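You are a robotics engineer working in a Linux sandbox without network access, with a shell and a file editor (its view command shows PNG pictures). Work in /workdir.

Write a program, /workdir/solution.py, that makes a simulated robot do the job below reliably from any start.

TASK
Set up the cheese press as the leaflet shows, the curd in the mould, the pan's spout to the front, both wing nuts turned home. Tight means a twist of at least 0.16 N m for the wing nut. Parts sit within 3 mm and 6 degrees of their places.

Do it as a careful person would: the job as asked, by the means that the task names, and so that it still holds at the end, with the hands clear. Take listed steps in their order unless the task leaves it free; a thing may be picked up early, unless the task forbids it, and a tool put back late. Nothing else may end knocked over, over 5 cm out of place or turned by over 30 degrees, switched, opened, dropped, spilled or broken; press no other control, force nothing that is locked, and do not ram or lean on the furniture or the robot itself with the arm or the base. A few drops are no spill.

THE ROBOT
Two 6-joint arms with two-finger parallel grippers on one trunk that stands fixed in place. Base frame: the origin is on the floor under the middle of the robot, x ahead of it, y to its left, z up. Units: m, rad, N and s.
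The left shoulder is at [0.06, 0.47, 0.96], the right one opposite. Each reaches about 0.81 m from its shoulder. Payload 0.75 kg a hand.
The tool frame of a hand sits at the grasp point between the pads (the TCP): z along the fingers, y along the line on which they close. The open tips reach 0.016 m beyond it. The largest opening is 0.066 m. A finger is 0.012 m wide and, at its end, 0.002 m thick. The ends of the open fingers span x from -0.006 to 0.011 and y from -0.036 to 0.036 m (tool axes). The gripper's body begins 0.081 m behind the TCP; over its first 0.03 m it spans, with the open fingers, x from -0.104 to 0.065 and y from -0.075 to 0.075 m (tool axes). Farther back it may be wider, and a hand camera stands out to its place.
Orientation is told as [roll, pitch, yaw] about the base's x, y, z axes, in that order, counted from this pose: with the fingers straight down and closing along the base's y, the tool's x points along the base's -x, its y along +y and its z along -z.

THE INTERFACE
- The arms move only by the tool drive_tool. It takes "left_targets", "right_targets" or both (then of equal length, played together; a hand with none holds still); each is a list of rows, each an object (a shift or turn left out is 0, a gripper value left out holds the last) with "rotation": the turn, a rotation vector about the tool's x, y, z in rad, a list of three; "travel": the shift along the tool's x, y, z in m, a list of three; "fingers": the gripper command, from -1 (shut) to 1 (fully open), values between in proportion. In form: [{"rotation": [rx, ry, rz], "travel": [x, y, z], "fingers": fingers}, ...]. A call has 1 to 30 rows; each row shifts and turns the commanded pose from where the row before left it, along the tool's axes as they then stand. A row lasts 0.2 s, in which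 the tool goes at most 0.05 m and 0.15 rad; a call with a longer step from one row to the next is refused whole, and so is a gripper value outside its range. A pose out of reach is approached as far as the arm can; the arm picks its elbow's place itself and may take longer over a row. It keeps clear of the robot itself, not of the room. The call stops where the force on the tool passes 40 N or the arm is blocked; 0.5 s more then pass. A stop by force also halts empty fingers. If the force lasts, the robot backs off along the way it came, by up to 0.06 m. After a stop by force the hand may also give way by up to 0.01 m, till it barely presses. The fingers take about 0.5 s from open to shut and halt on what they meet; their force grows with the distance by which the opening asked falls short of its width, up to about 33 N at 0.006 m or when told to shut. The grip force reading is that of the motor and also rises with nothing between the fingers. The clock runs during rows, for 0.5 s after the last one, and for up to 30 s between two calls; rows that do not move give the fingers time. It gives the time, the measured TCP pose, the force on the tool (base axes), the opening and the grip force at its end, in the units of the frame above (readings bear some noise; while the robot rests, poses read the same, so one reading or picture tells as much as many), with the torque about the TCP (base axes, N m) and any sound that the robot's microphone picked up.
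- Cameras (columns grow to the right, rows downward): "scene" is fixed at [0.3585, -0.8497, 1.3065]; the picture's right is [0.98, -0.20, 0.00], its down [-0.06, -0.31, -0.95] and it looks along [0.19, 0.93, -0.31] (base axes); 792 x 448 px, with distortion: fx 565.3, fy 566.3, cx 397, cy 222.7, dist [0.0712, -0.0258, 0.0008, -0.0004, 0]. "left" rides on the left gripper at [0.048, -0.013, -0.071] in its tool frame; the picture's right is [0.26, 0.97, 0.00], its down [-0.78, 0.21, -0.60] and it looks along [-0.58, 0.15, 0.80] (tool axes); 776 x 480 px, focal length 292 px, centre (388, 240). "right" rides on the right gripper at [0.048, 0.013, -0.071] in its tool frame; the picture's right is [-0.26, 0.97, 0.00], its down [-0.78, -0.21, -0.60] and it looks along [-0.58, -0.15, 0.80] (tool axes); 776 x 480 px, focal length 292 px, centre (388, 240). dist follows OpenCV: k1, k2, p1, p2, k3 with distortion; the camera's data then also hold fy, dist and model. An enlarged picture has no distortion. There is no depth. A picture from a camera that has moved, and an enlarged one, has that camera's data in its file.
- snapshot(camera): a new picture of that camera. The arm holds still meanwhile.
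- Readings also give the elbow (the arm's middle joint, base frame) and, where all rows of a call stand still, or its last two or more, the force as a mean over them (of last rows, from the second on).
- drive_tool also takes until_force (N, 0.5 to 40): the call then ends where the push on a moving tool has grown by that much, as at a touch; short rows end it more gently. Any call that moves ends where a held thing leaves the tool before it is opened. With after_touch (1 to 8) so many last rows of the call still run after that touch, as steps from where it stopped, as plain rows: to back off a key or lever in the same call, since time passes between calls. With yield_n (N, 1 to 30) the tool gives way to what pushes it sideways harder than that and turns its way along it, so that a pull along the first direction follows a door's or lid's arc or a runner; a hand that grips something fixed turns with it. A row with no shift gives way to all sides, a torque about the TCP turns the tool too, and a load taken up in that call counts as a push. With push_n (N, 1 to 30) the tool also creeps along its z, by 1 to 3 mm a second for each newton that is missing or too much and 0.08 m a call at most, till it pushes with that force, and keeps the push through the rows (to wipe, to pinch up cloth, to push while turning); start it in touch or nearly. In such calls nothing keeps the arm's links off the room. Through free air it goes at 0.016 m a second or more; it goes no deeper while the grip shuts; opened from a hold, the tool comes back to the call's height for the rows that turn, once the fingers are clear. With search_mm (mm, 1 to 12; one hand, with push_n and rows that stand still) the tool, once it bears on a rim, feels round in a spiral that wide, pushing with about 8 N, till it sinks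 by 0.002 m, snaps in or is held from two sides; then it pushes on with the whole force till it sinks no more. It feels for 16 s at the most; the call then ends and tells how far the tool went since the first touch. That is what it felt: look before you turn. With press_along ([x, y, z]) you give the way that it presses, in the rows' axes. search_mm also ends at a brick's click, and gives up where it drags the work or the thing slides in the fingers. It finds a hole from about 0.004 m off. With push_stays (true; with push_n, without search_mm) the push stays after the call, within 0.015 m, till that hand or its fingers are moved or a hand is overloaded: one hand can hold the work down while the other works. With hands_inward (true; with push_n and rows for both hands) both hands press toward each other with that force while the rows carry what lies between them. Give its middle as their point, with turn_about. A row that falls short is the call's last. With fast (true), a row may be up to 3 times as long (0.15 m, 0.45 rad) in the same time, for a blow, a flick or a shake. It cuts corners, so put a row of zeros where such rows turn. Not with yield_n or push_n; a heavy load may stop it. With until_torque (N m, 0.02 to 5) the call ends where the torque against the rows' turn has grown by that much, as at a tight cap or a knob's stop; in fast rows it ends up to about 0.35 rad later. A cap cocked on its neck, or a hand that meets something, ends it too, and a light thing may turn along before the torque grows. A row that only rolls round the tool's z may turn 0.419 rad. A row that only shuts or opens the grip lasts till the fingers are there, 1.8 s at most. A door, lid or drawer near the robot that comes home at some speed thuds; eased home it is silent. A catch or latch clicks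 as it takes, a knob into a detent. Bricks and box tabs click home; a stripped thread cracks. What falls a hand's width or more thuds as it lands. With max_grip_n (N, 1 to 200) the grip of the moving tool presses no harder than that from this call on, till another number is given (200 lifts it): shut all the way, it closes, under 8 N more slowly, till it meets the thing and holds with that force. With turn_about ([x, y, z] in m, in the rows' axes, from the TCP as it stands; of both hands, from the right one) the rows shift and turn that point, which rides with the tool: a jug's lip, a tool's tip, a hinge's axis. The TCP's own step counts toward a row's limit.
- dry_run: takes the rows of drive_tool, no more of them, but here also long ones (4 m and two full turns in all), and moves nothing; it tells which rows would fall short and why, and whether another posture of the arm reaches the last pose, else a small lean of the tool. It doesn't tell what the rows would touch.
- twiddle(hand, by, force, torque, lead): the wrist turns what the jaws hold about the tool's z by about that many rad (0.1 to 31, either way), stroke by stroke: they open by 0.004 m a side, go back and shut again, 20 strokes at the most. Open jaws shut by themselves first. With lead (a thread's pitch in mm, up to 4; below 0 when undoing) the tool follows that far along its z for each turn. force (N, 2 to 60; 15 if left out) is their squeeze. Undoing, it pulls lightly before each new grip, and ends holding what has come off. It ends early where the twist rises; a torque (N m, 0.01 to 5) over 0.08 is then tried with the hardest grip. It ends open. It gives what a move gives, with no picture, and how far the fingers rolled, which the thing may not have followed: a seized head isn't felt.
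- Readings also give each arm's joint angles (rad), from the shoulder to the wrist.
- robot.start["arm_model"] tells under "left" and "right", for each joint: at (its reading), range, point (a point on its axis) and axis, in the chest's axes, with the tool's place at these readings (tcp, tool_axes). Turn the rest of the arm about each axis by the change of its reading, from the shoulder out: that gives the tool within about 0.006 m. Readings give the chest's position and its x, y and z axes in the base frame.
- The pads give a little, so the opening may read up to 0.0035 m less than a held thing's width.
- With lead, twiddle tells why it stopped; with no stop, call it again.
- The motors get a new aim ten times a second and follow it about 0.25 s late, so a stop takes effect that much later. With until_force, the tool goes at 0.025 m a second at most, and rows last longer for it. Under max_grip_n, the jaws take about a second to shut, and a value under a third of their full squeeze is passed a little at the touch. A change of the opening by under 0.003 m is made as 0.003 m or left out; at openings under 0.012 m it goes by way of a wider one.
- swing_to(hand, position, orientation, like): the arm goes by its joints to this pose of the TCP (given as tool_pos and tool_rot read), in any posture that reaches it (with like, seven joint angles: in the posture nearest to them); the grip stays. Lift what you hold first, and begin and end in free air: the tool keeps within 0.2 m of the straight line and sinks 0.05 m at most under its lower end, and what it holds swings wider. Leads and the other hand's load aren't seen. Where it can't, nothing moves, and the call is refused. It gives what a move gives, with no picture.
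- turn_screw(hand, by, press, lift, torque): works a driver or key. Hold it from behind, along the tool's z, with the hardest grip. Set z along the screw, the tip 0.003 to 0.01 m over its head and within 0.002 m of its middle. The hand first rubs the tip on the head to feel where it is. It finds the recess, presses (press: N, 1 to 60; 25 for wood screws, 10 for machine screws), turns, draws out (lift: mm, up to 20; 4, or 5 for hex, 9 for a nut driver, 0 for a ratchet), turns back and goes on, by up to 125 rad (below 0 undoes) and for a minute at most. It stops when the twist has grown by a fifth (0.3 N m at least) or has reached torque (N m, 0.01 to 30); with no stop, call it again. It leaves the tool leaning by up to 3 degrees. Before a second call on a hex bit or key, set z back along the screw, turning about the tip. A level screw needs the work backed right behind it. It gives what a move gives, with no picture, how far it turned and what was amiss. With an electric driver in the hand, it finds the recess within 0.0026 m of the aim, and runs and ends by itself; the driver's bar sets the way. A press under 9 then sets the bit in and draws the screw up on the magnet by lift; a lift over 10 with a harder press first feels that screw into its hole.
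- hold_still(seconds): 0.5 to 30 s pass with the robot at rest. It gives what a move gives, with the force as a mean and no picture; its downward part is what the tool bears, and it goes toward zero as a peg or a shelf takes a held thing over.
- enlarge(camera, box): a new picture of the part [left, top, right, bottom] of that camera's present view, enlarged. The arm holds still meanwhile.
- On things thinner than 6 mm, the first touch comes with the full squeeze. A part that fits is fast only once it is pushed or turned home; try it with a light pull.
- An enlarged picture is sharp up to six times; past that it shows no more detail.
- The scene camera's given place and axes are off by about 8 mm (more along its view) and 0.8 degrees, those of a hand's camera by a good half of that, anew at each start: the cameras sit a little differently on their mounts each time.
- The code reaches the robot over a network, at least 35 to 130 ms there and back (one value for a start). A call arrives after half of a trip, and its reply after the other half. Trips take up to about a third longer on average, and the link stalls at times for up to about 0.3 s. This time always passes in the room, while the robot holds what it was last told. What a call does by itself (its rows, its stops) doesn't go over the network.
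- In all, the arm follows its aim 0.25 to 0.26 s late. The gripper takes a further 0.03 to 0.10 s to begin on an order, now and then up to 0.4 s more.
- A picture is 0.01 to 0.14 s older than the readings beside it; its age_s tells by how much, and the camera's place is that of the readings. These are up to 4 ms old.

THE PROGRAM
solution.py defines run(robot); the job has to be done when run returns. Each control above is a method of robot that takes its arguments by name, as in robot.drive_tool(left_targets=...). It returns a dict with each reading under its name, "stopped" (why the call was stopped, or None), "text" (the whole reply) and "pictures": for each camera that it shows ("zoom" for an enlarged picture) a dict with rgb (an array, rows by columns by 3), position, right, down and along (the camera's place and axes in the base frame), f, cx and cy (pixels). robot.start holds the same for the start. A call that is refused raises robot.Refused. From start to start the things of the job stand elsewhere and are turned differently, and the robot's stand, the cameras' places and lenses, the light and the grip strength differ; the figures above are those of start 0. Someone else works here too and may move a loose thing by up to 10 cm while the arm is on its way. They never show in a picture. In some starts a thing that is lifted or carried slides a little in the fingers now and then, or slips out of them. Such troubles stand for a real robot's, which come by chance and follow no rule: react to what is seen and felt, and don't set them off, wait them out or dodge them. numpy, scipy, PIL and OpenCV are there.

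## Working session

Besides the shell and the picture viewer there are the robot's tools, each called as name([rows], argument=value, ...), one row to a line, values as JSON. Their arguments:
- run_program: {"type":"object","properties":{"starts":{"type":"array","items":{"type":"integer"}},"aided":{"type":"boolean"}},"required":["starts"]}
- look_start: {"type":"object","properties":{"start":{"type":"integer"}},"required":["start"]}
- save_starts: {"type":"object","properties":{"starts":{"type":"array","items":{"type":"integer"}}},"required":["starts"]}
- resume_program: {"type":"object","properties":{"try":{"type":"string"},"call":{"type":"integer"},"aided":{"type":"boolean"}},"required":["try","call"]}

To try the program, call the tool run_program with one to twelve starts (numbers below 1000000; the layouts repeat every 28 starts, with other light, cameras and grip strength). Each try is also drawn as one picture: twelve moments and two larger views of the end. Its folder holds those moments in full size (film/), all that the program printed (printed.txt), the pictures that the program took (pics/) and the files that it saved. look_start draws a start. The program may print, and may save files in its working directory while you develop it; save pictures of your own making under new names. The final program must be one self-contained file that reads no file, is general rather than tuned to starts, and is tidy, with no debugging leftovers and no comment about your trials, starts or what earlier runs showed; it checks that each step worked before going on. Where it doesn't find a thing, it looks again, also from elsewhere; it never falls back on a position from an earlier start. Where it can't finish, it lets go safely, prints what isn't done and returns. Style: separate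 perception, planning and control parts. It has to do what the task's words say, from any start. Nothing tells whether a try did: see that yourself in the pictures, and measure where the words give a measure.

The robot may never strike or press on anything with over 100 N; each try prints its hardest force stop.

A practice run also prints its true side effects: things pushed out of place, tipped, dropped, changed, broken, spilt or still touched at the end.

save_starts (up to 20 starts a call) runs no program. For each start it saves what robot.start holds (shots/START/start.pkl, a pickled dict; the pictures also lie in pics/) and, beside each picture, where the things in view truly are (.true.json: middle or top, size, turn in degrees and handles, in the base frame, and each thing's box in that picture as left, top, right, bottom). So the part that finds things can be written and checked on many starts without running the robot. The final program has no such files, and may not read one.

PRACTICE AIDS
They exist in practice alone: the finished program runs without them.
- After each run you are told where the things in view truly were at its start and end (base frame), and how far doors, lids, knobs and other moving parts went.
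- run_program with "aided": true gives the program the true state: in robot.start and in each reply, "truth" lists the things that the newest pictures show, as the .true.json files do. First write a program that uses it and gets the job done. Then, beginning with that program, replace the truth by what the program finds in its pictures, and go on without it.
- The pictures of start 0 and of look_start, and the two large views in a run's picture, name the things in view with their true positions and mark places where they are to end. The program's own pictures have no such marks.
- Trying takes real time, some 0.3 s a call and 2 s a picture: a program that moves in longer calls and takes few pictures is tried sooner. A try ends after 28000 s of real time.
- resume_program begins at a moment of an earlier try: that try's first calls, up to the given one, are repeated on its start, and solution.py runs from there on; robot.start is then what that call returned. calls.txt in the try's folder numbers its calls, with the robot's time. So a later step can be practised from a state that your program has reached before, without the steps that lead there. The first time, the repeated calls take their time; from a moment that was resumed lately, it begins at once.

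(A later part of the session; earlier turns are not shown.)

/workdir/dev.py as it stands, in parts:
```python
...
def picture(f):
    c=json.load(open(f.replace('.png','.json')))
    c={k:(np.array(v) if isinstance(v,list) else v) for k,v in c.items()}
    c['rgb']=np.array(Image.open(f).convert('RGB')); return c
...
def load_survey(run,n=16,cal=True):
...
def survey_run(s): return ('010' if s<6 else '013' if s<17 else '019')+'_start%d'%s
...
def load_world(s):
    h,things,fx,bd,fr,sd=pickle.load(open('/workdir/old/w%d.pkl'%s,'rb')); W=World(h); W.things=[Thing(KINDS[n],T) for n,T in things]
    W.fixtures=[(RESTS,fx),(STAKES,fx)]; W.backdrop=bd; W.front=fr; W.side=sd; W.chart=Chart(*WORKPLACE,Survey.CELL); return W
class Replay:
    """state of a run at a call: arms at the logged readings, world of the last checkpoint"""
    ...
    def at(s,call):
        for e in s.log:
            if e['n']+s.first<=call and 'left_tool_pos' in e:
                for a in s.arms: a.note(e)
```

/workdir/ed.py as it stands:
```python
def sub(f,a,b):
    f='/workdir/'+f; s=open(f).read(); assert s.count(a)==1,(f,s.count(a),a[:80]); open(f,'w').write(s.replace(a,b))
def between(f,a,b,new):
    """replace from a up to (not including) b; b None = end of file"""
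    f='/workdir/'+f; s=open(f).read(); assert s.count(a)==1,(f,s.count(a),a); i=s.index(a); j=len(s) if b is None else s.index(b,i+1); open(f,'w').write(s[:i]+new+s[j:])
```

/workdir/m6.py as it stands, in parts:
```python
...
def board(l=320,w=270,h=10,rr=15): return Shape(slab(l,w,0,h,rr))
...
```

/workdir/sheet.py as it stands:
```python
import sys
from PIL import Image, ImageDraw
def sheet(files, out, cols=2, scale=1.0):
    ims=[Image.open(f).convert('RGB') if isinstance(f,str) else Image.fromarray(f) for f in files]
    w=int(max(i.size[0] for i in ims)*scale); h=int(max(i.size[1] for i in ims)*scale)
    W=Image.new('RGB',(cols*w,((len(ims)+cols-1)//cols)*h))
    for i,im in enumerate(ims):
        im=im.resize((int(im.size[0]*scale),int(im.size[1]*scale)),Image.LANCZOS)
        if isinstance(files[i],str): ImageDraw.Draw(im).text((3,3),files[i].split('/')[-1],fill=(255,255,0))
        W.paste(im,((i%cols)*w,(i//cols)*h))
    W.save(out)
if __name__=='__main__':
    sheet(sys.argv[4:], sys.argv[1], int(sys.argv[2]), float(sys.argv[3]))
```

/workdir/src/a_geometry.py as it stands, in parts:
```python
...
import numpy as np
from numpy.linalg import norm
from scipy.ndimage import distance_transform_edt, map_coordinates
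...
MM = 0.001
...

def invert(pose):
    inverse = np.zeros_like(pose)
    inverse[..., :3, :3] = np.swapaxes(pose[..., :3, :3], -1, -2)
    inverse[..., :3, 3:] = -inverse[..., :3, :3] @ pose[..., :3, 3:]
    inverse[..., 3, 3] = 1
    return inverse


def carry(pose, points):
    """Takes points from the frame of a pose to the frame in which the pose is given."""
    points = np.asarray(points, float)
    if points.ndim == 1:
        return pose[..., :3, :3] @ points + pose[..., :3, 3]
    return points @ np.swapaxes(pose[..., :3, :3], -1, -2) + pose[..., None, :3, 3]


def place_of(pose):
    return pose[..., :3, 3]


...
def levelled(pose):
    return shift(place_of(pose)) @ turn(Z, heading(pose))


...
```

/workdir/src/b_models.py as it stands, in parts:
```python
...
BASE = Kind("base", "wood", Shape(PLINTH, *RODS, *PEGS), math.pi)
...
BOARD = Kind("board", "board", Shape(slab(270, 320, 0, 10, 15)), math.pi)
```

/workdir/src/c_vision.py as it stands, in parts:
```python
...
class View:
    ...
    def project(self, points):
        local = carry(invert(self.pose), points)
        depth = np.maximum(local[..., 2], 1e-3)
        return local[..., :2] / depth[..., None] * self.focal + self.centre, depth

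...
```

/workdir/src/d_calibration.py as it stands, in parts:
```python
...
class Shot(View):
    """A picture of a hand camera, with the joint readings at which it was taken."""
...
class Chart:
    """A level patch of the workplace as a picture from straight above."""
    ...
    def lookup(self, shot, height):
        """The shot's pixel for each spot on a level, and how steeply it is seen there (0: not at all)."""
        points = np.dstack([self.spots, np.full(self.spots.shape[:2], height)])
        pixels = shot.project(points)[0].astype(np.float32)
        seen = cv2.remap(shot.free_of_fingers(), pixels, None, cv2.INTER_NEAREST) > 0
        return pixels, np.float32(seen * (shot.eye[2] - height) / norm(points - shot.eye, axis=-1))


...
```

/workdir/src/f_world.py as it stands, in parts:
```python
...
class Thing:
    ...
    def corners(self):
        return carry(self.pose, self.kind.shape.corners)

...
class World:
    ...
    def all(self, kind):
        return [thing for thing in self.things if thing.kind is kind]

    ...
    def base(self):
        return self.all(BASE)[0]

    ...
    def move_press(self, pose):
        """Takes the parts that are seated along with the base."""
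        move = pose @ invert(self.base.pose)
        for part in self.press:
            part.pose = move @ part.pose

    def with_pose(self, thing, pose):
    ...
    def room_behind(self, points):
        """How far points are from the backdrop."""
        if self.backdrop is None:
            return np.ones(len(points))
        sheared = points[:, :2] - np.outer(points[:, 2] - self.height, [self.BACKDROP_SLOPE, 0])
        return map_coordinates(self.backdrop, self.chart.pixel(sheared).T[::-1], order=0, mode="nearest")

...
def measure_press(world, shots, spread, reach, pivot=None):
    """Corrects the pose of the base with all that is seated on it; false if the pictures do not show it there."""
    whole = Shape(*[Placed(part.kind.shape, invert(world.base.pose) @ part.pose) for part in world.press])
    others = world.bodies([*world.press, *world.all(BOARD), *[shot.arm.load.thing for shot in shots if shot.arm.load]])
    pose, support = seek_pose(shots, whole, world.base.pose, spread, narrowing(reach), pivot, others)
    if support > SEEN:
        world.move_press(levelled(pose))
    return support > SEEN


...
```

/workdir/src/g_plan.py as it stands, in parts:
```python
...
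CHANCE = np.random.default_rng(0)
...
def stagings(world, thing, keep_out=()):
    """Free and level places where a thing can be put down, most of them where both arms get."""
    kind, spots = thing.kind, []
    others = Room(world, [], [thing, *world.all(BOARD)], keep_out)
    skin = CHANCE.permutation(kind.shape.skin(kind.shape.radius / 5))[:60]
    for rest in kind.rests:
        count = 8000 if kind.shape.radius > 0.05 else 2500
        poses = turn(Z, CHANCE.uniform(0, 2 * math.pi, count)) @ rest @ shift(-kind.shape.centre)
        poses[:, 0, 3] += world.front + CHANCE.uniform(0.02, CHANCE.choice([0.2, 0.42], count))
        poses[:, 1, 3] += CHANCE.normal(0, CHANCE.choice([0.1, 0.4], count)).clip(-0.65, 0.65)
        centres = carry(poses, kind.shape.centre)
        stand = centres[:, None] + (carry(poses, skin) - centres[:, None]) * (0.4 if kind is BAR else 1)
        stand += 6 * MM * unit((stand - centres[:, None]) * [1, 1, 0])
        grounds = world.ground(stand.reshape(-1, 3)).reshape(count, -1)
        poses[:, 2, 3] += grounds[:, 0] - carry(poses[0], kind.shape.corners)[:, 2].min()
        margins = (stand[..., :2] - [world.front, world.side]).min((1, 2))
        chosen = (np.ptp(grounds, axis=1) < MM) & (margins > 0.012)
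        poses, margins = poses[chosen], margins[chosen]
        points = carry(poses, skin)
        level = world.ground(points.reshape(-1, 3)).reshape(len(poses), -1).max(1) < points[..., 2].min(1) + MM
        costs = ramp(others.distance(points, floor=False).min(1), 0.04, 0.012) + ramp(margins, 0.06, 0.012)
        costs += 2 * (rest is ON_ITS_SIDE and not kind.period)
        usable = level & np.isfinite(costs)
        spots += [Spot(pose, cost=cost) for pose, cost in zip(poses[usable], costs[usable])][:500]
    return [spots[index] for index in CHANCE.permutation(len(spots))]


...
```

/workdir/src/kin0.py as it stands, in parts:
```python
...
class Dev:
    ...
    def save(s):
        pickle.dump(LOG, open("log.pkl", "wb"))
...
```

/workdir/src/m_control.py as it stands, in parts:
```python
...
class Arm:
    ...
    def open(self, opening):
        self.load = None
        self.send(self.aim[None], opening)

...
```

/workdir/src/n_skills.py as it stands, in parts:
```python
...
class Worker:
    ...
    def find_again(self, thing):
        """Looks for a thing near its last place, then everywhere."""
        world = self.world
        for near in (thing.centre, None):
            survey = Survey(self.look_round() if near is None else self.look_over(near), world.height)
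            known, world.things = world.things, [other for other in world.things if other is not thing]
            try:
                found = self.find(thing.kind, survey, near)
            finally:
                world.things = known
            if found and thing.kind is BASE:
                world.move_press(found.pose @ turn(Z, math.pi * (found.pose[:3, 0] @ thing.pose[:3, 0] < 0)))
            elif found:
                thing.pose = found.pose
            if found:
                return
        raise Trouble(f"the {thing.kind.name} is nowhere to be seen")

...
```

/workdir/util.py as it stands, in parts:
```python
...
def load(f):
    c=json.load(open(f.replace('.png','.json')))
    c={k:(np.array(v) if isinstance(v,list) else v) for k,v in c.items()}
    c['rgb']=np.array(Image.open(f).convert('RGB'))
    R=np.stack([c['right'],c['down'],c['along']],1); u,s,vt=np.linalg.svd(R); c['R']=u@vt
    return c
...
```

```bash
cd /workdir && cat dev.py; python3 - <<'E'
import json,glob,collections
import numpy as np
known={'press base','drip pan','draining grid','cheese mould','wrapped curd','follower disc','pusher block','pressure bar','press spring','spring washer','wing nut'}
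for s in range(28):
    out={}
    for f in glob.glob(f'shots/{s}/pics/*.true.json'):
        d=json.load(open(f)); d=d if isinstance(d,list) else d.get('things',d)
        for t in d:
            if t['name'] not in known:
                c=t.get('centre') or t.get('middle') or t.get('top'); out[(t['name'],tuple(np.round(c[:2],2)))]=t.get('size')
    print(s,'; '.join('%s %.2f %.2f'%(k[0][:14],*k[1]) for k in out))
E
```

```text
import json, glob, pickle, os, sys, time
from PIL import Image
for _f in sorted(glob.glob('/workdir/src/[a-z]_*.py')): exec(compile(open(_f).read(), _f, 'exec'))
np.set_printoptions(precision=2,suppress=True,linewidth=200)
from sheet import sheet
def picture(f):
    c=json.load(open(f.replace('.png','.json')))
    c={k:(np.array(v) if isinstance(v,list) else v) for k,v in c.items()}
    c['rgb']=np.array(Image.open(f).convert('RGB')); return c
def rawpose(c):
    T=shift(c['position']); u,s,vt=np.linalg.svd(np.stack([c['right'],c['down'],c['along']],1)); T[:3,:3]=u@vt; return T
def draw(view,bodies,scale=1,crop=None,step=None,col=(255,0,255),others=()):
    im=cv2.resize(view.rgb,None,fx=scale,fy=scale,interpolation=cv2.INTER_CUBIC)
    for i,(s,T) in enumerate(bodies):
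        P,_=visible_edges(view,s,T,[b for j,b in enumerate(bodies) if j!=i]+list(others),step or s.radius/30)
        for u in (view.project(P)[0]+.5)*scale-.5: cv2.circle(im,(int(u[0]*16),int(u[1]*16)),12,col,-1,cv2.LINE_AA,4)
    if crop is not None:
        x0,y0,x1,y1=(np.array(crop)*scale).astype(int); im=im[max(0,y0):y1,max(0,x0):x1]
    return im
def measure(make,par,views,poses,spread,reaches=(2,1,.6,.4,.4,.4),fixed=(),sig=3.0,tool_fit=True):
    """fit shape parameters (mm) and one pose per view"""
    par=dict(par); names=[k for k in par if k not in fixed]; poses=[p.copy() for p in poses]; p0=dict(par); tot=np.zeros((len(views),6))
    for reach in reaches:
        rows=[];nv=len(views)
        for i,v in enumerate(views):
            s=(make(i,**par)); T=poses[i]; eye=carry(invert(T),v.eye); step=s.radius/50
            P,D=s.edges(eye,step); Pw=carry(T,P); m=v.shows(Pw,[(s,T)]); piv=shift(carry(T,s.centre))
            tr=trace_edges(v,Pw[m],D[m]@T[:3,:3].T,piv,reach*MM)
            G=np.zeros((m.sum(),len(names)+6*nv)); G[:,len(names)+6*i:len(names)+6*i+6]=tr.gain
            for j,k in enumerate(names):
                for e in (1e-3,-1e-3,1e-4):
                    P2=make(i,**{**par,k:par[k]+e}).edges(eye,step)[0]
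                    if P2.shape==P.shape and abs(P2-P).max()<1e-4: G[:,j]=(((P2-P)[m]@T[:3,:3].T)*tr.gain[:,:3]).sum(1)/e; break
                else: print('no jac',k)
            tr.gain=G; rows.append(vars(tr).values())
        tr=EdgeTrace(*joined(rows)); sp=np.r_[[sig]*len(names),np.tile(spread,nv)]; st=np.zeros(len(sp))
        cur=np.r_[[par[k]-p0[k] for k in names],tot.ravel()]
        for tol in (3,2.5,2,1.5,1.2):
            o,t=matched_edges(tr,st,tol); W=tr.gain.T*t*.3
            H=W@tr.gain+np.diag(sp**-2.); st=np.linalg.solve(H,W@o-cur/sp**2)
        for j,k in enumerate(names): par[k]+=st[j]
        for i in range(nv):
            piv=shift(carry(poses[i],make(i,**par).centre)); d=st[len(names)+6*i:][:6]; tot[i]+=d; poses[i]=piv@nudge(d)@invert(piv)@poses[i]
    sd=np.sqrt(np.diag(np.linalg.inv(H)))
    print(' '.join(f'{k}={par[k]:.2f}({sd[j]:.2f})' for j,k in enumerate(names)),'support %.2f'%t.mean())
    return par,poses
class FakeRobot:
    def __init__(s,start): s.start=pickle.load(open(f'/workdir/shots/{start%28}/start.pkl','rb'))
def truth_of(start): return json.load(open(f'/workdir/shots/{start%28}/pics/000_scene.true.json'))['things']
def load_survey(run,n=16,cal=True):
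    start=int(run.split('start')[-1]); rb=FakeRobot(start); arms={s:Arm(rb,s) for s in ('right','left')}
    fs=[f for f in sorted(glob.glob(f'/workdir/runs/{run}/pics/*.png')) if not f.split('/')[-1].startswith('000') and f[:-4].endswith(('left','right'))][:n]
    shots=[Shot(picture(f),arms[f[:-4].split('_')[-1]]) for f in fs]
    cf=f'/workdir/runs/{run}/cal.pkl'; h=None
    if cal:
        if not os.path.exists(cf):
            for a in arms.values(): calibrate_camera(a,[s for s in shots if s.arm is a])
            for s in shots: s.calibrate()
            h=calibrate_joints(list(arms.values()),shots)[0]
            pickle.dump((h,{k:(a.offsets,a.mount) for k,a in arms.items()}),open(cf,'wb'))
        h,c=pickle.load(open(cf,'rb'))
        for k,a in arms.items(): a.offsets,a.mount=c[k]
        for s in shots: s.calibrate()
    return arms,shots,h
def true_pose(t,height=None):
    """pose with origin at the foot, for upright things"""
    return shift([*t['centre'][:2],t['foot_top_z'][0]])@turn(Z,t['yaw']*DEG)
def measure_shared(make,par,groups,spread,reaches=(2,1,.6,.4,.4,.4),fixed=(),sig=3.0,jit=(3e-4,3e-4,3e-4,1e-3,1e-3,1e-3)):
    """groups: [(views,pose)]; one pose for each group"""
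    par=dict(par); names=[k for k in par if k not in fixed]; poses=[g[1].copy() for g in groups]; p0=dict(par); nv=len(groups); tot=np.zeros((nv,6))
    for reach in reaches:
        rows=[]; s=make(**par); step=s.radius/40
        for i,(views,_) in enumerate(groups):
          for v in views:
            T=poses[i]; eye=carry(invert(T),v.eye)
            P,D=s.edges(eye,step); Pw=carry(T,P); m=v.shows(Pw,[(s,T)]); piv=shift(carry(T,s.centre))
            if m.sum()<10: continue
            tr=trace_edges(v,Pw[m],D[m]@T[:3,:3].T,piv,reach*MM)
            G=np.zeros((m.sum(),len(names)+6*nv)); G[:,len(names)+6*i:len(names)+6*i+6]=tr.gain
            for j,k in enumerate(names):
                for e in (1e-3,-1e-3,1e-4):
                    P2=make(**{**par,k:par[k]+e}).edges(eye,step)[0]
                    if P2.shape==P.shape and abs(P2-P).max()<1e-4: G[:,j]=(((P2-P)[m]@T[:3,:3].T)*tr.gain[:,:3]).sum(1)/e; break
            tr.gain=G; rows.append(vars(tr).values())
        tr=EdgeTrace(*joined(rows)); sp=np.r_[[sig]*len(names),np.tile(spread,nv)]; st=np.zeros(len(sp))
        cur=np.r_[[par[k]-p0[k] for k in names],tot.ravel()]
        for tol in (3,2.5,2,1.5,1.2):
            o,t=matched_edges(tr,st,tol); W=tr.gain.T*t*.3
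            H=W@tr.gain+np.diag(sp**-2.); st=np.linalg.solve(H,W@o-cur/sp**2)
        for j,k in enumerate(names): par[k]+=st[j]
        for i in range(nv):
            piv=shift(carry(poses[i],s.centre)); d=st[len(names)+6*i:][:6]; tot[i]+=d; poses[i]=piv@nudge(d)@invert(piv)@poses[i]
    sd=np.sqrt(np.diag(np.linalg.inv(H)))
    print(' '.join(f'{k}={par[k]:.2f}({sd[j]:.2f})' for j,k in enumerate(names)),'support %.2f'%t.mean())
    return par,poses
KIND={'press base':'base','drip pan':'pan','draining grid':'grid','cheese mould':'mould','wrapped curd':'curd','follower disc':'follower','pusher block':'pusher','pressure bar':'bar','press spring':'spring','spring washer':'washer','wing nut':'nut','press parts board':'board','dairy board':'board'}
def survey_run(s): return ('010' if s<6 else '013' if s<17 else '019')+'_start%d'%s
def all_truth(s):
    T={}
    for c in ('scene','left','right'):
        f=f'/workdir/shots/{s%28}/pics/000_{c}.true.json'
        if os.path.exists(f):
            for t in json.load(open(f))['things']:
                if t['name'] in KIND: T[(t['name'],tuple(t['centre']))]=t
    return list(T.values())
KINDS={k.name:k for k in (BASE,PAN,GRID,MOULD,CURD,FOLLOWER,PUSHER,BAR,SPRING,WASHER,NUT,BOARD)}
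SHAPES={n:k.shape for n,k in KINDS.items()}

def load_world(s):
    h,things,fx,bd,fr,sd=pickle.load(open('/workdir/old/w%d.pkl'%s,'rb')); W=World(h); W.things=[Thing(KINDS[n],T) for n,T in things]
    W.fixtures=[(RESTS,fx),(STAKES,fx)]; W.backdrop=bd; W.front=fr; W.side=sd; W.chart=Chart(*WORKPLACE,Survey.CELL); return W
class Replay:
    """state of a run at a call: arms at the logged readings, world of the last checkpoint"""
    def __init__(s,run,call):
        s.log=pickle.load(open(f'/workdir/runs/{run}/log.pkl','rb')); start=int(run.split('start')[-1])
        n=max(k for k in (int(f.split('_')[-1][:-4]) for f in glob.glob(f'/workdir/runs/{run}/state_*.pkl')) if k<=call)
        d=pickle.load(open(f'/workdir/runs/{run}/state_{n}.pkl','rb')); rb=FakeRobot(start); s.arms=[Arm(rb,k) for k in ('right','left')]
        for a,(o,m) in zip(s.arms,d['cal']): a.offsets,a.mount=o,m
        W=s.world=World(d['h']); W.things=[Thing(KINDS[n],T) for n,T in d['things']]; W.fixtures=[(RESTS,d['fx']),(STAKES,d['fx'])]; W.front,W.side=d['front'],d['side']
        W.chart=Chart(*WORKPLACE,Survey.CELL); sh=W.chart.spots.shape[:2]; f=np.unpackbits(d['bd'])[:sh[0]*sh[1]].reshape(sh)
        W.backdrop=(distance_transform_edt(1-f)-distance_transform_edt(f))*W.chart.cell; W.seated={STEPS[i]:W.things[j] for i,j in d['seated']}
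        first=int(open(f'/workdir/runs/{run}/log.txt').readline()[1:].split()[0]); s.first=first-2 if first>8 else 0
        s.at(call)
    def at(s,call):
        for e in s.log:
            if e['n']+s.first<=call and 'left_tool_pos' in e:
                for a in s.arms: a.note(e)
0 press parts bo 0.56 -0.20; dairy board 0.55 0.47
1 press parts bo 0.45 -0.28; dairy board 0.44 0.40
2 press parts bo 0.44 -0.22; dairy board 0.45 0.43
3 dairy board 0.46 0.32; press parts bo 0.46 -0.33
4 press parts bo 0.46 -0.44; dairy board 0.48 0.24
5 press parts bo 0.51 -0.20; dairy board 0.50 0.47
6 press parts bo 0.47 -0.14; dairy board 0.46 0.52
7 press parts bo 0.46 -0.33; dairy board 0.46 0.33
8 press parts bo 0.45 -0.19; dairy board 0.48 0.46
9 press parts bo 0.44 -0.18; dairy board 0.44 0.47
10 press parts bo 0.46 -0.20; dairy board 0.45 0.49
11 press parts bo 0.51 -0.23
12 dairy board 0.48 0.29; press parts bo 0.44 -0.35
13 dairy board 0.51 0.49
14 dairy board 0.56 0.26; press parts bo 0.55 -0.41
15 press parts bo 0.51 -0.30; dairy board 0.50 0.38
16 press parts bo 0.47 -0.20; dairy board 0.44 0.49
17 press parts bo 0.46 -0.34; dairy board 0.46 0.28
18 press parts bo 0.45 -0.18; baking cabinet 0.50 0.23
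19 dairy board 0.55 0.46
20 press parts bo 0.45 -0.25; dairy board 0.45 0.42
21 press parts bo 0.46 -0.21; baking cabinet 0.50 -0.23
22 press parts bo 0.46 -0.22; dairy board 0.45 0.48
23 dairy board 0.44 0.27; press parts bo 0.46 -0.35
24 dairy board 0.46 0.36; press parts bo 0.45 -0.33
25 dairy board 0.46 0.36; press parts bo 0.45 -0.38
26 press parts bo 0.51 -0.34; dairy board 0.50 0.30
27 press parts bo 0.45 -0.28; dairy board 0.45 0.37
```

```bash
cd /workdir && python3 - <<'E'
from dev import *
ims=[]
for s in (12,3,9,6):
    arms,shots,h=load_survey(survey_run(s)); W=load_world(s)
    ch=Chart([0.15,-0.95],[1.0,0.95],0.0016); acc=0; tot=1e-3
    for sh in shots:
        px,st=ch.lookup(sh,h+0.01); w=(st>0.2)*st**8; acc=acc+w[...,None]*cv2.remap(sh.rgb,px,None,cv2.INTER_LINEAR); tot=tot+w
    im=np.uint8(acc/tot[...,None])
    pts=np.dstack([ch.spots,np.full(ch.spots.shape[:2],h)]).reshape(-1,3)
    b=(W.room_behind(pts)<0).reshape(im.shape[:2]); e=cv2.morphologyEx(np.uint8(b),cv2.MORPH_GRADIENT,np.ones((2,2)))>0
    im[e]=(255,0,0); im=im[::-1,::-1]
    ims.append(cv2.resize(im,None,fx=.66,fy=.66,interpolation=cv2.INTER_AREA))
Image.fromarray(np.vstack([np.hstack(ims[:2]),np.hstack(ims[2:])])).save('/tmp/a.jpg',quality=85)
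E
```

```text
(no output)
```

View /tmp/a.jpg

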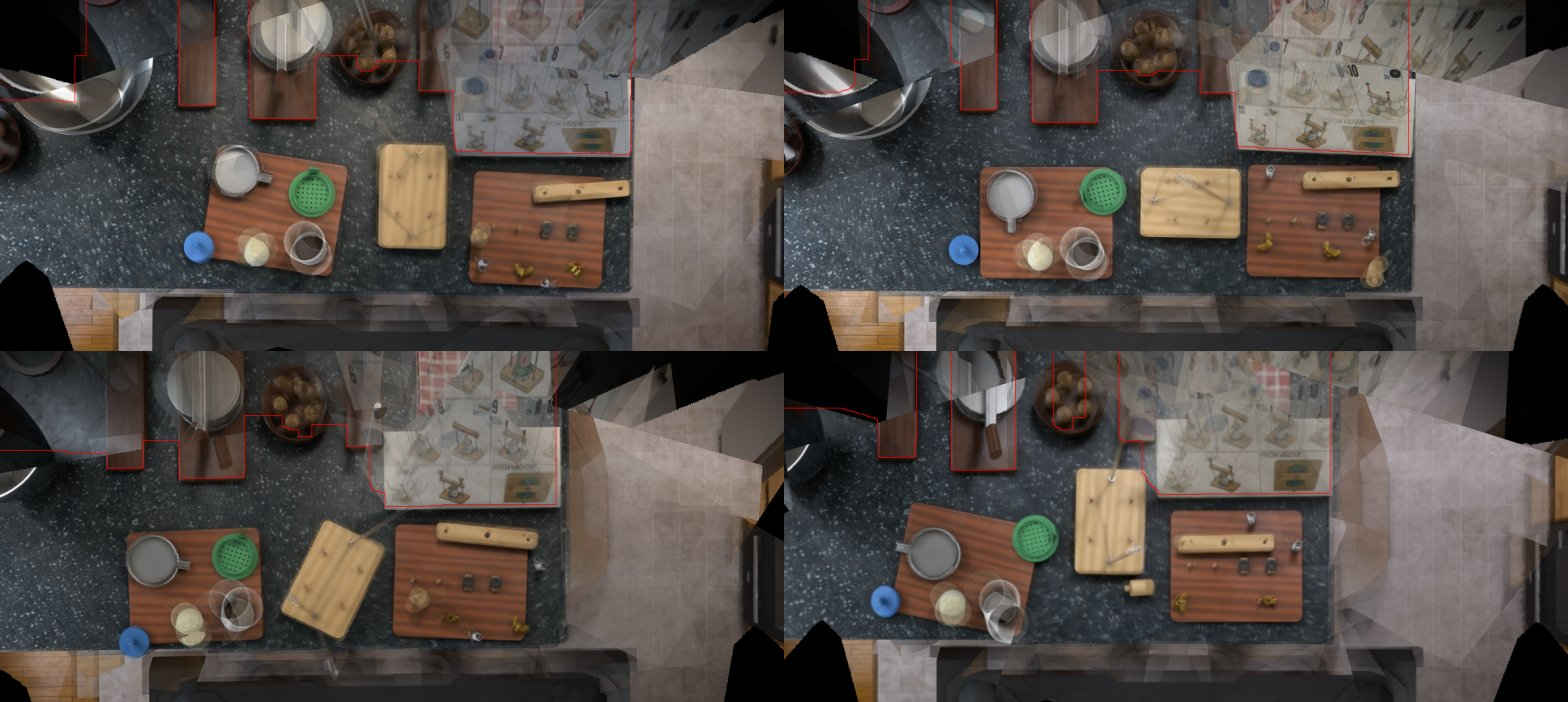

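```bash
cd /workdir && python3 - <<'E'
from ed import *
between('src/a_geometry.py','def invert(pose):','def carry(pose','')
sub('src/a_geometry.py','from numpy.linalg import norm','from numpy.linalg import inv as invert\nfrom numpy.linalg import norm')
sub('src/f_world.py','''        move = pose @ invert(self.base.pose)
        for part in self.press:
            part.pose = move @ part.pose
''','''        for part in self.seated.values():
            part.pose = levelled(pose) @ invert(self.base.pose) @ part.pose
        self.base.pose = levelled(pose)
''')
sub('src/f_world.py','world.move_press(levelled(pose))','world.move_press(pose)')
sub('src/g_plan.py','''        poses[:, 1, 3] += CHANCE.normal(0, CHANCE.choice([0.1, 0.4], count)).clip(-0.65, 0.65)
''','''        poses[:, 1, 3] += CHANCE.normal(0, CHANCE.choice([0.1, 0.4], count))
''')
sub('src/g_plan.py','''        chosen = (np.ptp(grounds, axis=1) < MM) & (margins > 0.012)
''','''        chosen = (np.ptp(grounds, axis=1) < MM) & (margins > 0.012) & (centres[:, :2] < farthest).all(1)
''')
sub('src/g_plan.py','''    for rest in kind.rests:
        count = 8000''','''    farthest = np.max([board.corners[:, :2].max(0) for board in world.all(BOARD)], 0)
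    for rest in kind.rests:
        count = 8000''')
sub('src/g_plan.py','"""Free and level places where a thing can be put down, most of them where both arms get."""','"""Free and level places on and between the boards where a thing can be put down, most of them where both arms get."""')
sub('src/n_skills.py','''            known, world.things = world.things, [other for other in world.things if other is not thing]
''','''            sought = world.press if thing.kind is BASE else [thing]
            known, world.things = world.things, [other for other in world.things if other not in sought]
''')
E
grep -n "curd" runs/024_start0/log.txt | cut -c1-150 | head -40; ls runs/024_start0/pics | sed -n '60,70p'
```

```text
123:#141 t208 r346  checkpoint 140 fit  step3:curd
124:#141 t208 r346  fit  step3:curd
126:#141 t208 r349   take  curd[461. 493. 952.] t0 <left lean 29 az 0 at [461. 493. 925.] c0.0>
127:#144 t216 r359    fit74 thing curd v1 sup 0.52 d [ 1.    0.21 -2.01] [-0.4  0.1  0. ]
128:#146 t218 r362    fit75 thing curd v1 sup 0.44 d [-0.15  0.02  0.25] [ 0.  -0.1  0. ]
132:#152 t224 r372   insert  step3:curd <left lean 30 az -23 at [486. 158. 986.] c0.2 FINAL>
140:#169 t247 r422    fit82 thing curd v1 sup 0.76 d [ 1.02  2.12 -3.21] [ 0.1  0.6 -0. ]
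141:#169 t247 r422   centre_curd 
143:#171 t251 r431    fit84 thing curd v1 sup 0.42 d [-2.53  1.74 -0.  ] [-0.  0. -0.]
153:#187 t278 r472    fit89 thing curd v1 sup 0.43 d [-0.5 -0.6 -0. ] [ 0. -0. -0.]
163:#202 t301 r509    fit94 thing curd v1 sup 0.41 d [-1.28  0.81 -0.  ] [ 0. -0.  0.]
116_zoom.png
118_zoom.json
118_zoom.png
121_zoom.json
121_zoom.png
126_zoom.json
126_zoom.png
128_zoom.json
128_zoom.png
135_zoom.json
135_zoom.png
```

```bash
cd /workdir && cat > t42.py <<'E'
from dev import *
import re
def curd_views():
    out=[]
    for run in ('024_start0','024_start3','024_start6','024_start9','024_start10','024_start12'):
        L=open(f'runs/{run}/log.txt').read().splitlines()
        calls=[int(l[1:].split()[0]) for l in L if 'thing curd' in l]
        for c in sorted(set(calls)):
            R=Replay(run,c); f=f'runs/{run}/pics/%03d_zoom.png'%c
            if not os.path.exists(f): continue
            e=next(e for e in R.log if e['n']==c); T=[t for t in e.get('truth',[]) if t['name']=='wrapped curd']
            if not T: continue
            pic=picture(f); arm=min(R.arms,key=lambda a:norm(place_of(a.tool)-pic['position']))
            out.append((run,c,Shot(pic,arm),T[0],R,e['truth']))
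    return out
if __name__=='__main__':
    V=curd_views(); ims=[]
    for run,c,s,t,R,_ in V:
        print(run,c,t['size'],t.get('tilt'),np.round(t['foot_top_z'],4),R.world.height)
    sel=[V[i] for i in (0,1,2,3,6,7,8,9,12,13,14,15)]
    for run,c,s,t,R,_ in sel:
        u=s.project(np.array(t['centre']))[0]; r=int(0.05*s.focal/norm(s.eye-t['centre']))
        im=cv2.getRectSubPix(s.rgb,(2*r,2*r),tuple(map(float,u))); ims.append(cv2.resize(im,(390,390),interpolation=cv2.INTER_CUBIC))
    Image.fromarray(np.vstack([np.hstack(ims[i:i+4]) for i in (0,4,8)])).save('/tmp/a.jpg',quality=88)
E
python3 t42.py
```

```text
024_start0 144 [0.066, 0.066, 0.055] 0 [0.93 0.98] 0.9146278991366286
024_start3 166 [0.066, 0.066, 0.055] 0 [0.95 1.01] 0.9159482086145444
024_start6 163 [0.066, 0.066, 0.055] 0 [0.93 0.98] 0.9181923951324248
024_start6 192 [0.066, 0.066, 0.055] 0 [0.95 1.01] 0.9181923951324248
024_start6 226 [0.066, 0.066, 0.055] 0 [0.95 1.01] 0.9181923951324248
024_start9 223 [0.066, 0.066, 0.055] 0 [0.95 1.01] 0.9158707426076662
024_start9 256 [0.066, 0.066, 0.055] 0 [0.95 1.01] 0.9158707426076662
024_start10 149 [0.066, 0.066, 0.055] 0 [0.93 0.98] 0.9153311790855682
024_start10 262 [0.066, 0.066, 0.055] 0 [0.95 1.01] 0.9153311790855682Traceback (most recent call last):
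  File "/workdir/t42.py", line 20, in <module>
    sel=[V[i] for i in (0,1,2,3,6,7,8,9,12,13,14,15)]
         ~^^^
IndexError: list index out of range
```

View /tmp/a.jpg

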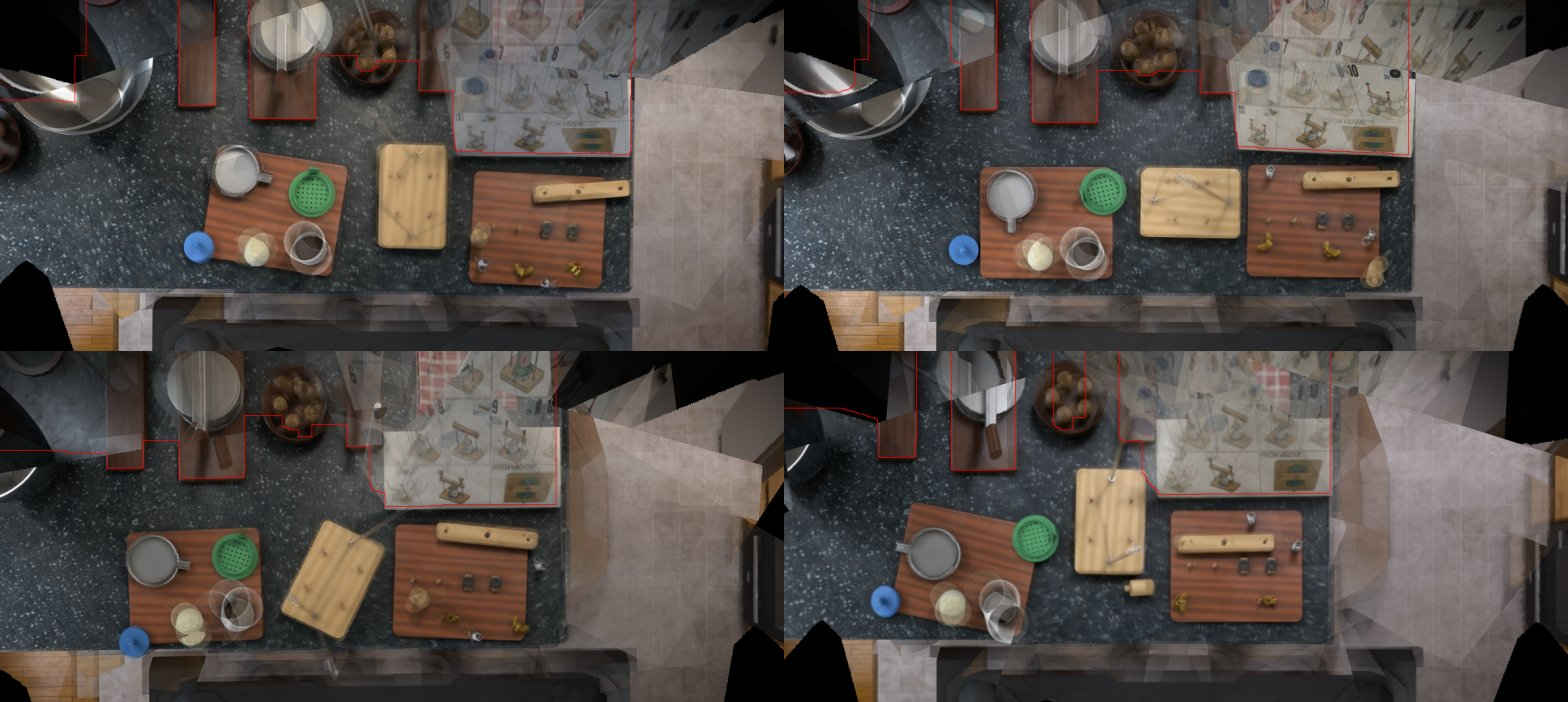

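```bash
cd /workdir && cat src/tap.txt; ls runs/024_start0/pics/*.png | wc -l; ls runs/024_start0/pics/*.png | xargs -n1 basename | tr '\n' ' '; echo; python3 - <<'E'
import pickle
lg=pickle.load(open('/workdir/runs/024_start0/log.pkl','rb'))
print([(e['n'],e['name'][0]) for e in lg if e['name'] in('enlarge','snapshot')])
E
```

```text
# ---- development only ----
import pickle as _pk, time as _tm, traceback as _tb
class Tap:
    def __init__(s, robot):
        s._r = robot; s.start = robot.start; s.Refused = robot.Refused; s.log = []; s.last = robot.start; s.truth = {}; s._see(robot.start)
    def _see(s, r):
        if r.get("truth"): s.truth_now = r["truth"]
    def __getattr__(s, name):
        f = getattr(s._r, name)
        def g(**kw):
            t = _tm.time(); r = f(**kw); s._see(r)
            e = {k: v for k, v in r.items() if k != "pictures"}
            e["pictures"] = {c: {k: v for k, v in p.items() if k != "rgb"} for c, p in r.get("pictures", {}).items()}
            e.update(n=len(s.log) + 1, name=name, kw=kw, real=_tm.time() - t, wall=t); s.log.append(e)
            if "time_s" in r: s.last = r
            return r
        return g
    def save(s): _pk.dump(s.log, open("log.pkl", "wb"))
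np.set_printoptions(precision=2, suppress=True, linewidth=200)
189
000_left.png 000_right.png 000_scene.png 008_zoom.png 012_left.png 021_left.png 024_left.png 033_left.png 038_zoom.png 040_zoom.png 046_zoom.png 049_zoom.png 051_zoom.png 058_zoom.png 063_zoom.png 065_zoom.png 069_zoom.png 073_zoom.png 077_zoom.png 079_zoom.png 085_zoom.png 088_zoom.png 090_zoom.png 096_zoom.png 098_zoom.png 102_zoom.png 106_zoom.png 109_zoom.png 112_zoom.png 116_zoom.png 118_zoom.png 121_zoom.png 126_zoom.png 128_zoom.png 135_zoom.png 137_zoom.png 142_zoom.png 144_zoom.png 151_zoom.png 156_zoom.png 158_zoom.png 163_zoom.png 165_zoom.png 168_zoom.png 172_zoom.png 174_zoom.png 180_zoom.png 183_zoom.png 185_zoom.png 192_zoom.png 194_zoom.png 196_zoom.png 199_zoom.png 201_zoom.png 205_zoom.png 207_zoom.png 219_zoom.png 222_zoom.png 225_zoom.png 235_zoom.png 239_zoom.png 241_zoom.png 254_zoom.png 256_zoom.png 263_zoom.png 266_zoom.png 268_zoom.png 274_zoom.png 280_zoom.png 283_zoom.png 285_zoom.png 288_zoom.png 290_zoom.png 294_zoom.png 296_zoom.png 299_zoom.png 302_zoom.png 304_zoom.png 307_zoom.png 310_zoom.png 312_zoom.png 316_zoom.png 319_zoom.png 321_zoom.png 327_zoom.png 329_zoom.png 331_zoom.png 333_zoom.png 337_zoom.png 341_zoom.png 343_zoom.png 347_zoom.png 350_zoom.png 352_zoom.png 354_zoom.png 361_zoom.png 363_zoom.png 366_zoom.png 372_zoom.png 375_zoom.png 380_zoom.png 382_zoom.png 388_zoom.png 394_zoom.png 399_zoom.png 401_zoom.png 407_zoom.png 410_zoom.png 412_zoom.png 414_zoom.png 422_zoom.png 424_zoom.png 430_zoom.png 434_zoom.png 436_zoom.png 438_zoom.png 442_right.png 445_right.png 447_right.png 449_right.png 451_right.png 453_right.png 455_right.png 457_right.png 460_left.png 462_left.png 464_left.png 467_left.png 469_left.png 471_left.png 473_left.png 475_left.png 478_zoom.png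 480_zoom.png 482_zoom.png 486_right.png 488_right.png 490_right.png 492_right.png 494_right.png 496_right.png 498_right.png 500_right.png 503_left.png 505_left.png 508_left.png 510_left.png 512_left.png 514_left.png 516_left.png 518_left.png 521_zoom.png 523_zoom.png 525_zoom.png 529_right.png 531_right.png 533_right.png 535_right.png 537_right.png 539_right.png 541_right.png 543_right.png 546_left.png 548_left.png 550_left.png 552_left.png 555_left.png 557_left.png 559_left.png 561_left.png 564_zoom.png 566_zoom.png 568_zoom.png 571_right.png 573_right.png 576_right.png 578_right.png 580_right.png 582_right.png 584_right.png 586_right.png 589_left.png 591_left.png 593_left.png 595_left.png 597_left.png 599_left.png 601_left.png 603_left.png 
[(6, 'e'), (9, 's'), (16, 's'), (18, 's'), (26, 's'), (29, 'e'), (31, 'e'), (36, 'e'), (38, 'e'), (40, 'e'), (46, 'e'), (50, 'e'), (52, 'e'), (55, 'e'), (58, 'e'), (61, 'e'), (63, 'e'), (68, 'e'), (70, 'e'), (72, 'e'), (77, 'e'), (79, 'e'), (82, 'e'), (85, 'e'), (88, 'e'), (90, 'e'), (94, 'e'), (96, 'e'), (98, 'e'), (103, 'e'), (105, 'e'), (111, 'e'), (113, 'e'), (117, 'e'), (119, 'e'), (125, 'e'), (130, 'e'), (132, 'e'), (136, 'e'), (138, 'e'), (141, 'e'), (144, 'e'), (146, 'e'), (152, 'e'), (154, 'e'), (156, 'e'), (162, 'e'), (164, 'e'), (166, 'e'), (169, 'e'), (171, 'e'), (174, 'e'), (176, 'e'), (187, 'e'), (190, 'e'), (192, 'e'), (202, 'e'), (205, 'e'), (207, 'e'), (219, 'e'), (221, 'e'), (228, 'e'), (230, 'e'), (232, 'e'), (238, 'e'), (243, 'e'), (246, 'e'), (248, 'e'), (251, 'e'), (253, 'e'), (257, 'e'), (259, 'e'), (262, 'e'), (264, 'e'), (266, 'e'), (269, 'e'), (272, 'e'), (274, 'e'), (278, 'e'), (280, 'e'), (282, 'e'), (288, 'e'), (290, 'e'), (292, 'e'), (294, 'e'), (297, 'e'), (301, 'e'), (303, 'e'), (307, 'e'), (309, 'e'),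 (311, 'e'), (313, 'e'), (320, 'e'), (322, 'e'), (324, 'e'), (330, 'e'), (333, 'e'), (338, 'e'), (340, 'e'), (346, 'e'), (351, 'e'), (356, 'e'), (358, 'e'), (364, 'e'), (366, 'e'), (368, 'e'), (370, 'e'), (378, 'e'), (380, 'e'), (385, 'e'), (389, 'e'), (391, 'e'), (393, 'e'), (397, 's'), (399, 's'), (401, 's'), (403, 's'), (405, 's'), (407, 's'), (409, 's'), (411, 's'), (414, 's'), (416, 's'), (418, 's'), (420, 's'), (422, 's'), (424, 's'), (426, 's'), (428, 's'), (431, 'e'), (433, 'e'), (435, 'e'), (438, 's'), (440, 's'), (442, 's'), (444, 's'), (446, 's'), (448, 's'), (450, 's'), (452, 's'), (455, 's'), (457, 's'), (459, 's'), (461, 's'), (463, 's'), (465, 's'), (467, 's'), (469, 's'), (472, 'e'), (474, 'e'), (476, 'e'), (479, 's'), (481, 's'), (483, 's'), (485, 's'), (487, 's'), (489, 's'), (491, 's'), (493, 's'), (496, 's'), (498, 's'), (500, 's'), (502, 's'), (504, 's'), (506, 's'), (508, 's'), (510, 's'), (513, 'e'), (515, 'e'), (517, 'e'), (520, 's'), (522, 's'), (524, 's'), (526, 's'), (528, 's'), (530, 's'), (532, 's'), (534, 's'), (537, 's'), (539, 's'), (541, 's'), (543, 's'), (545, 's'), (547, 's'), (549, 's'), (551, 's')]
```

```bash
cd /workdir && cat >> dev.py <<'E'
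    def shot(s,call):
        s.at(call); calls=[e for e in s.log if e['name'] in ('enlarge','snapshot')]
        fs=sorted((f for f in glob.glob(f'/workdir/runs/{s.run}/pics/*.png') if not f.split('/')[-1].startswith('000')),key=lambda f:int(f.split('/')[-1].split('_')[0]))[-len(calls):]
        i=next(i for i,e in enumerate(calls) if e['n']+s.first==call); e=calls[i]
        sh=Shot(picture(fs[i]),s.arms[e['kw']['camera']=='left']); sh.truth=e.get('truth'); sh.file=fs[i]; return sh
E
sed -i 's/        s.log=pickle.load(open(f.\/workdir\/runs\/{run}\/log.pkl.,.rb.)); start=/        s.run=run; s.log=pickle.load(open(f"\/workdir\/runs\/{run}\/log.pkl","rb")); start=/' dev.py
cat > t42.py <<'E'
from dev import *
def curd_views(what='thing curd',name='wrapped curd'):
    out=[]
    for run in ('024_start0','024_start3','024_start6','024_start9','024_start10','024_start12'):
        L=open(f'runs/{run}/log.txt').read().splitlines()
        calls=[int(l[1:].split()[0]) for l in L if what in l]
        for c in sorted(set(calls))[:7]:
            R=Replay(run,c); s=R.shot(c); T=[t for t in s.truth if t['name']==name]
            if T: out.append((run,c,s,T[0],R))
    return out
if __name__=='__main__':
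    V=curd_views(); ims=[]
    sel=[V[i] for i in (0,1,2,3,6,7,8,9,12,13,14,15)]
    for run,c,s,t,R in sel:
        print(run,c,t['size'],t.get('tilt'),t['foot_top_z'],round(R.world.height,4))
        u=s.project(np.array(t['centre']))[0]; r=int(0.05*s.focal/norm(s.eye-t['centre']))
        im=cv2.getRectSubPix(s.rgb,(2*r,2*r),tuple(map(float,u))); ims.append(cv2.resize(im,(390,390),interpolation=cv2.INTER_CUBIC))
    Image.fromarray(np.vstack([np.hstack(ims[i:i+4]) for i in (0,4,8)])).save('/tmp/b.jpg',quality=88)
E
python3 t42.py
```

```text
024_start0 144 [0.066, 0.066, 0.055] 0 [0.925, 0.98] 0.9146
024_start0 146 [0.066, 0.066, 0.055] 0 [0.925, 0.98] 0.9146
024_start0 169 [0.066, 0.066, 0.055] 0 [0.952, 1.007] 0.9146
024_start0 171 [0.066, 0.066, 0.055] 0 [0.952, 1.007] 0.9146
024_start3 139 [0.066, 0.066, 0.055] 0 [0.925, 0.98] 0.9159
024_start3 141 [0.066, 0.066, 0.055] 0 [0.925, 0.98] 0.9159
024_start3 163 [0.066, 0.066, 0.055] 0 [0.952, 1.007] 0.9159
024_start3 166 [0.066, 0.066, 0.055] 0 [0.952, 1.007] 0.9159
024_start6 161 [0.066, 0.066, 0.055] 0 [0.925, 0.98] 0.9182
024_start6 163 [0.066, 0.066, 0.055] 0 [0.925, 0.98] 0.9182
024_start6 192 [0.066, 0.066, 0.055] 0 [0.952, 1.007] 0.9182
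024_start6 194 [0.066, 0.066, 0.055] 0 [0.952, 1.007] 0.9182
```

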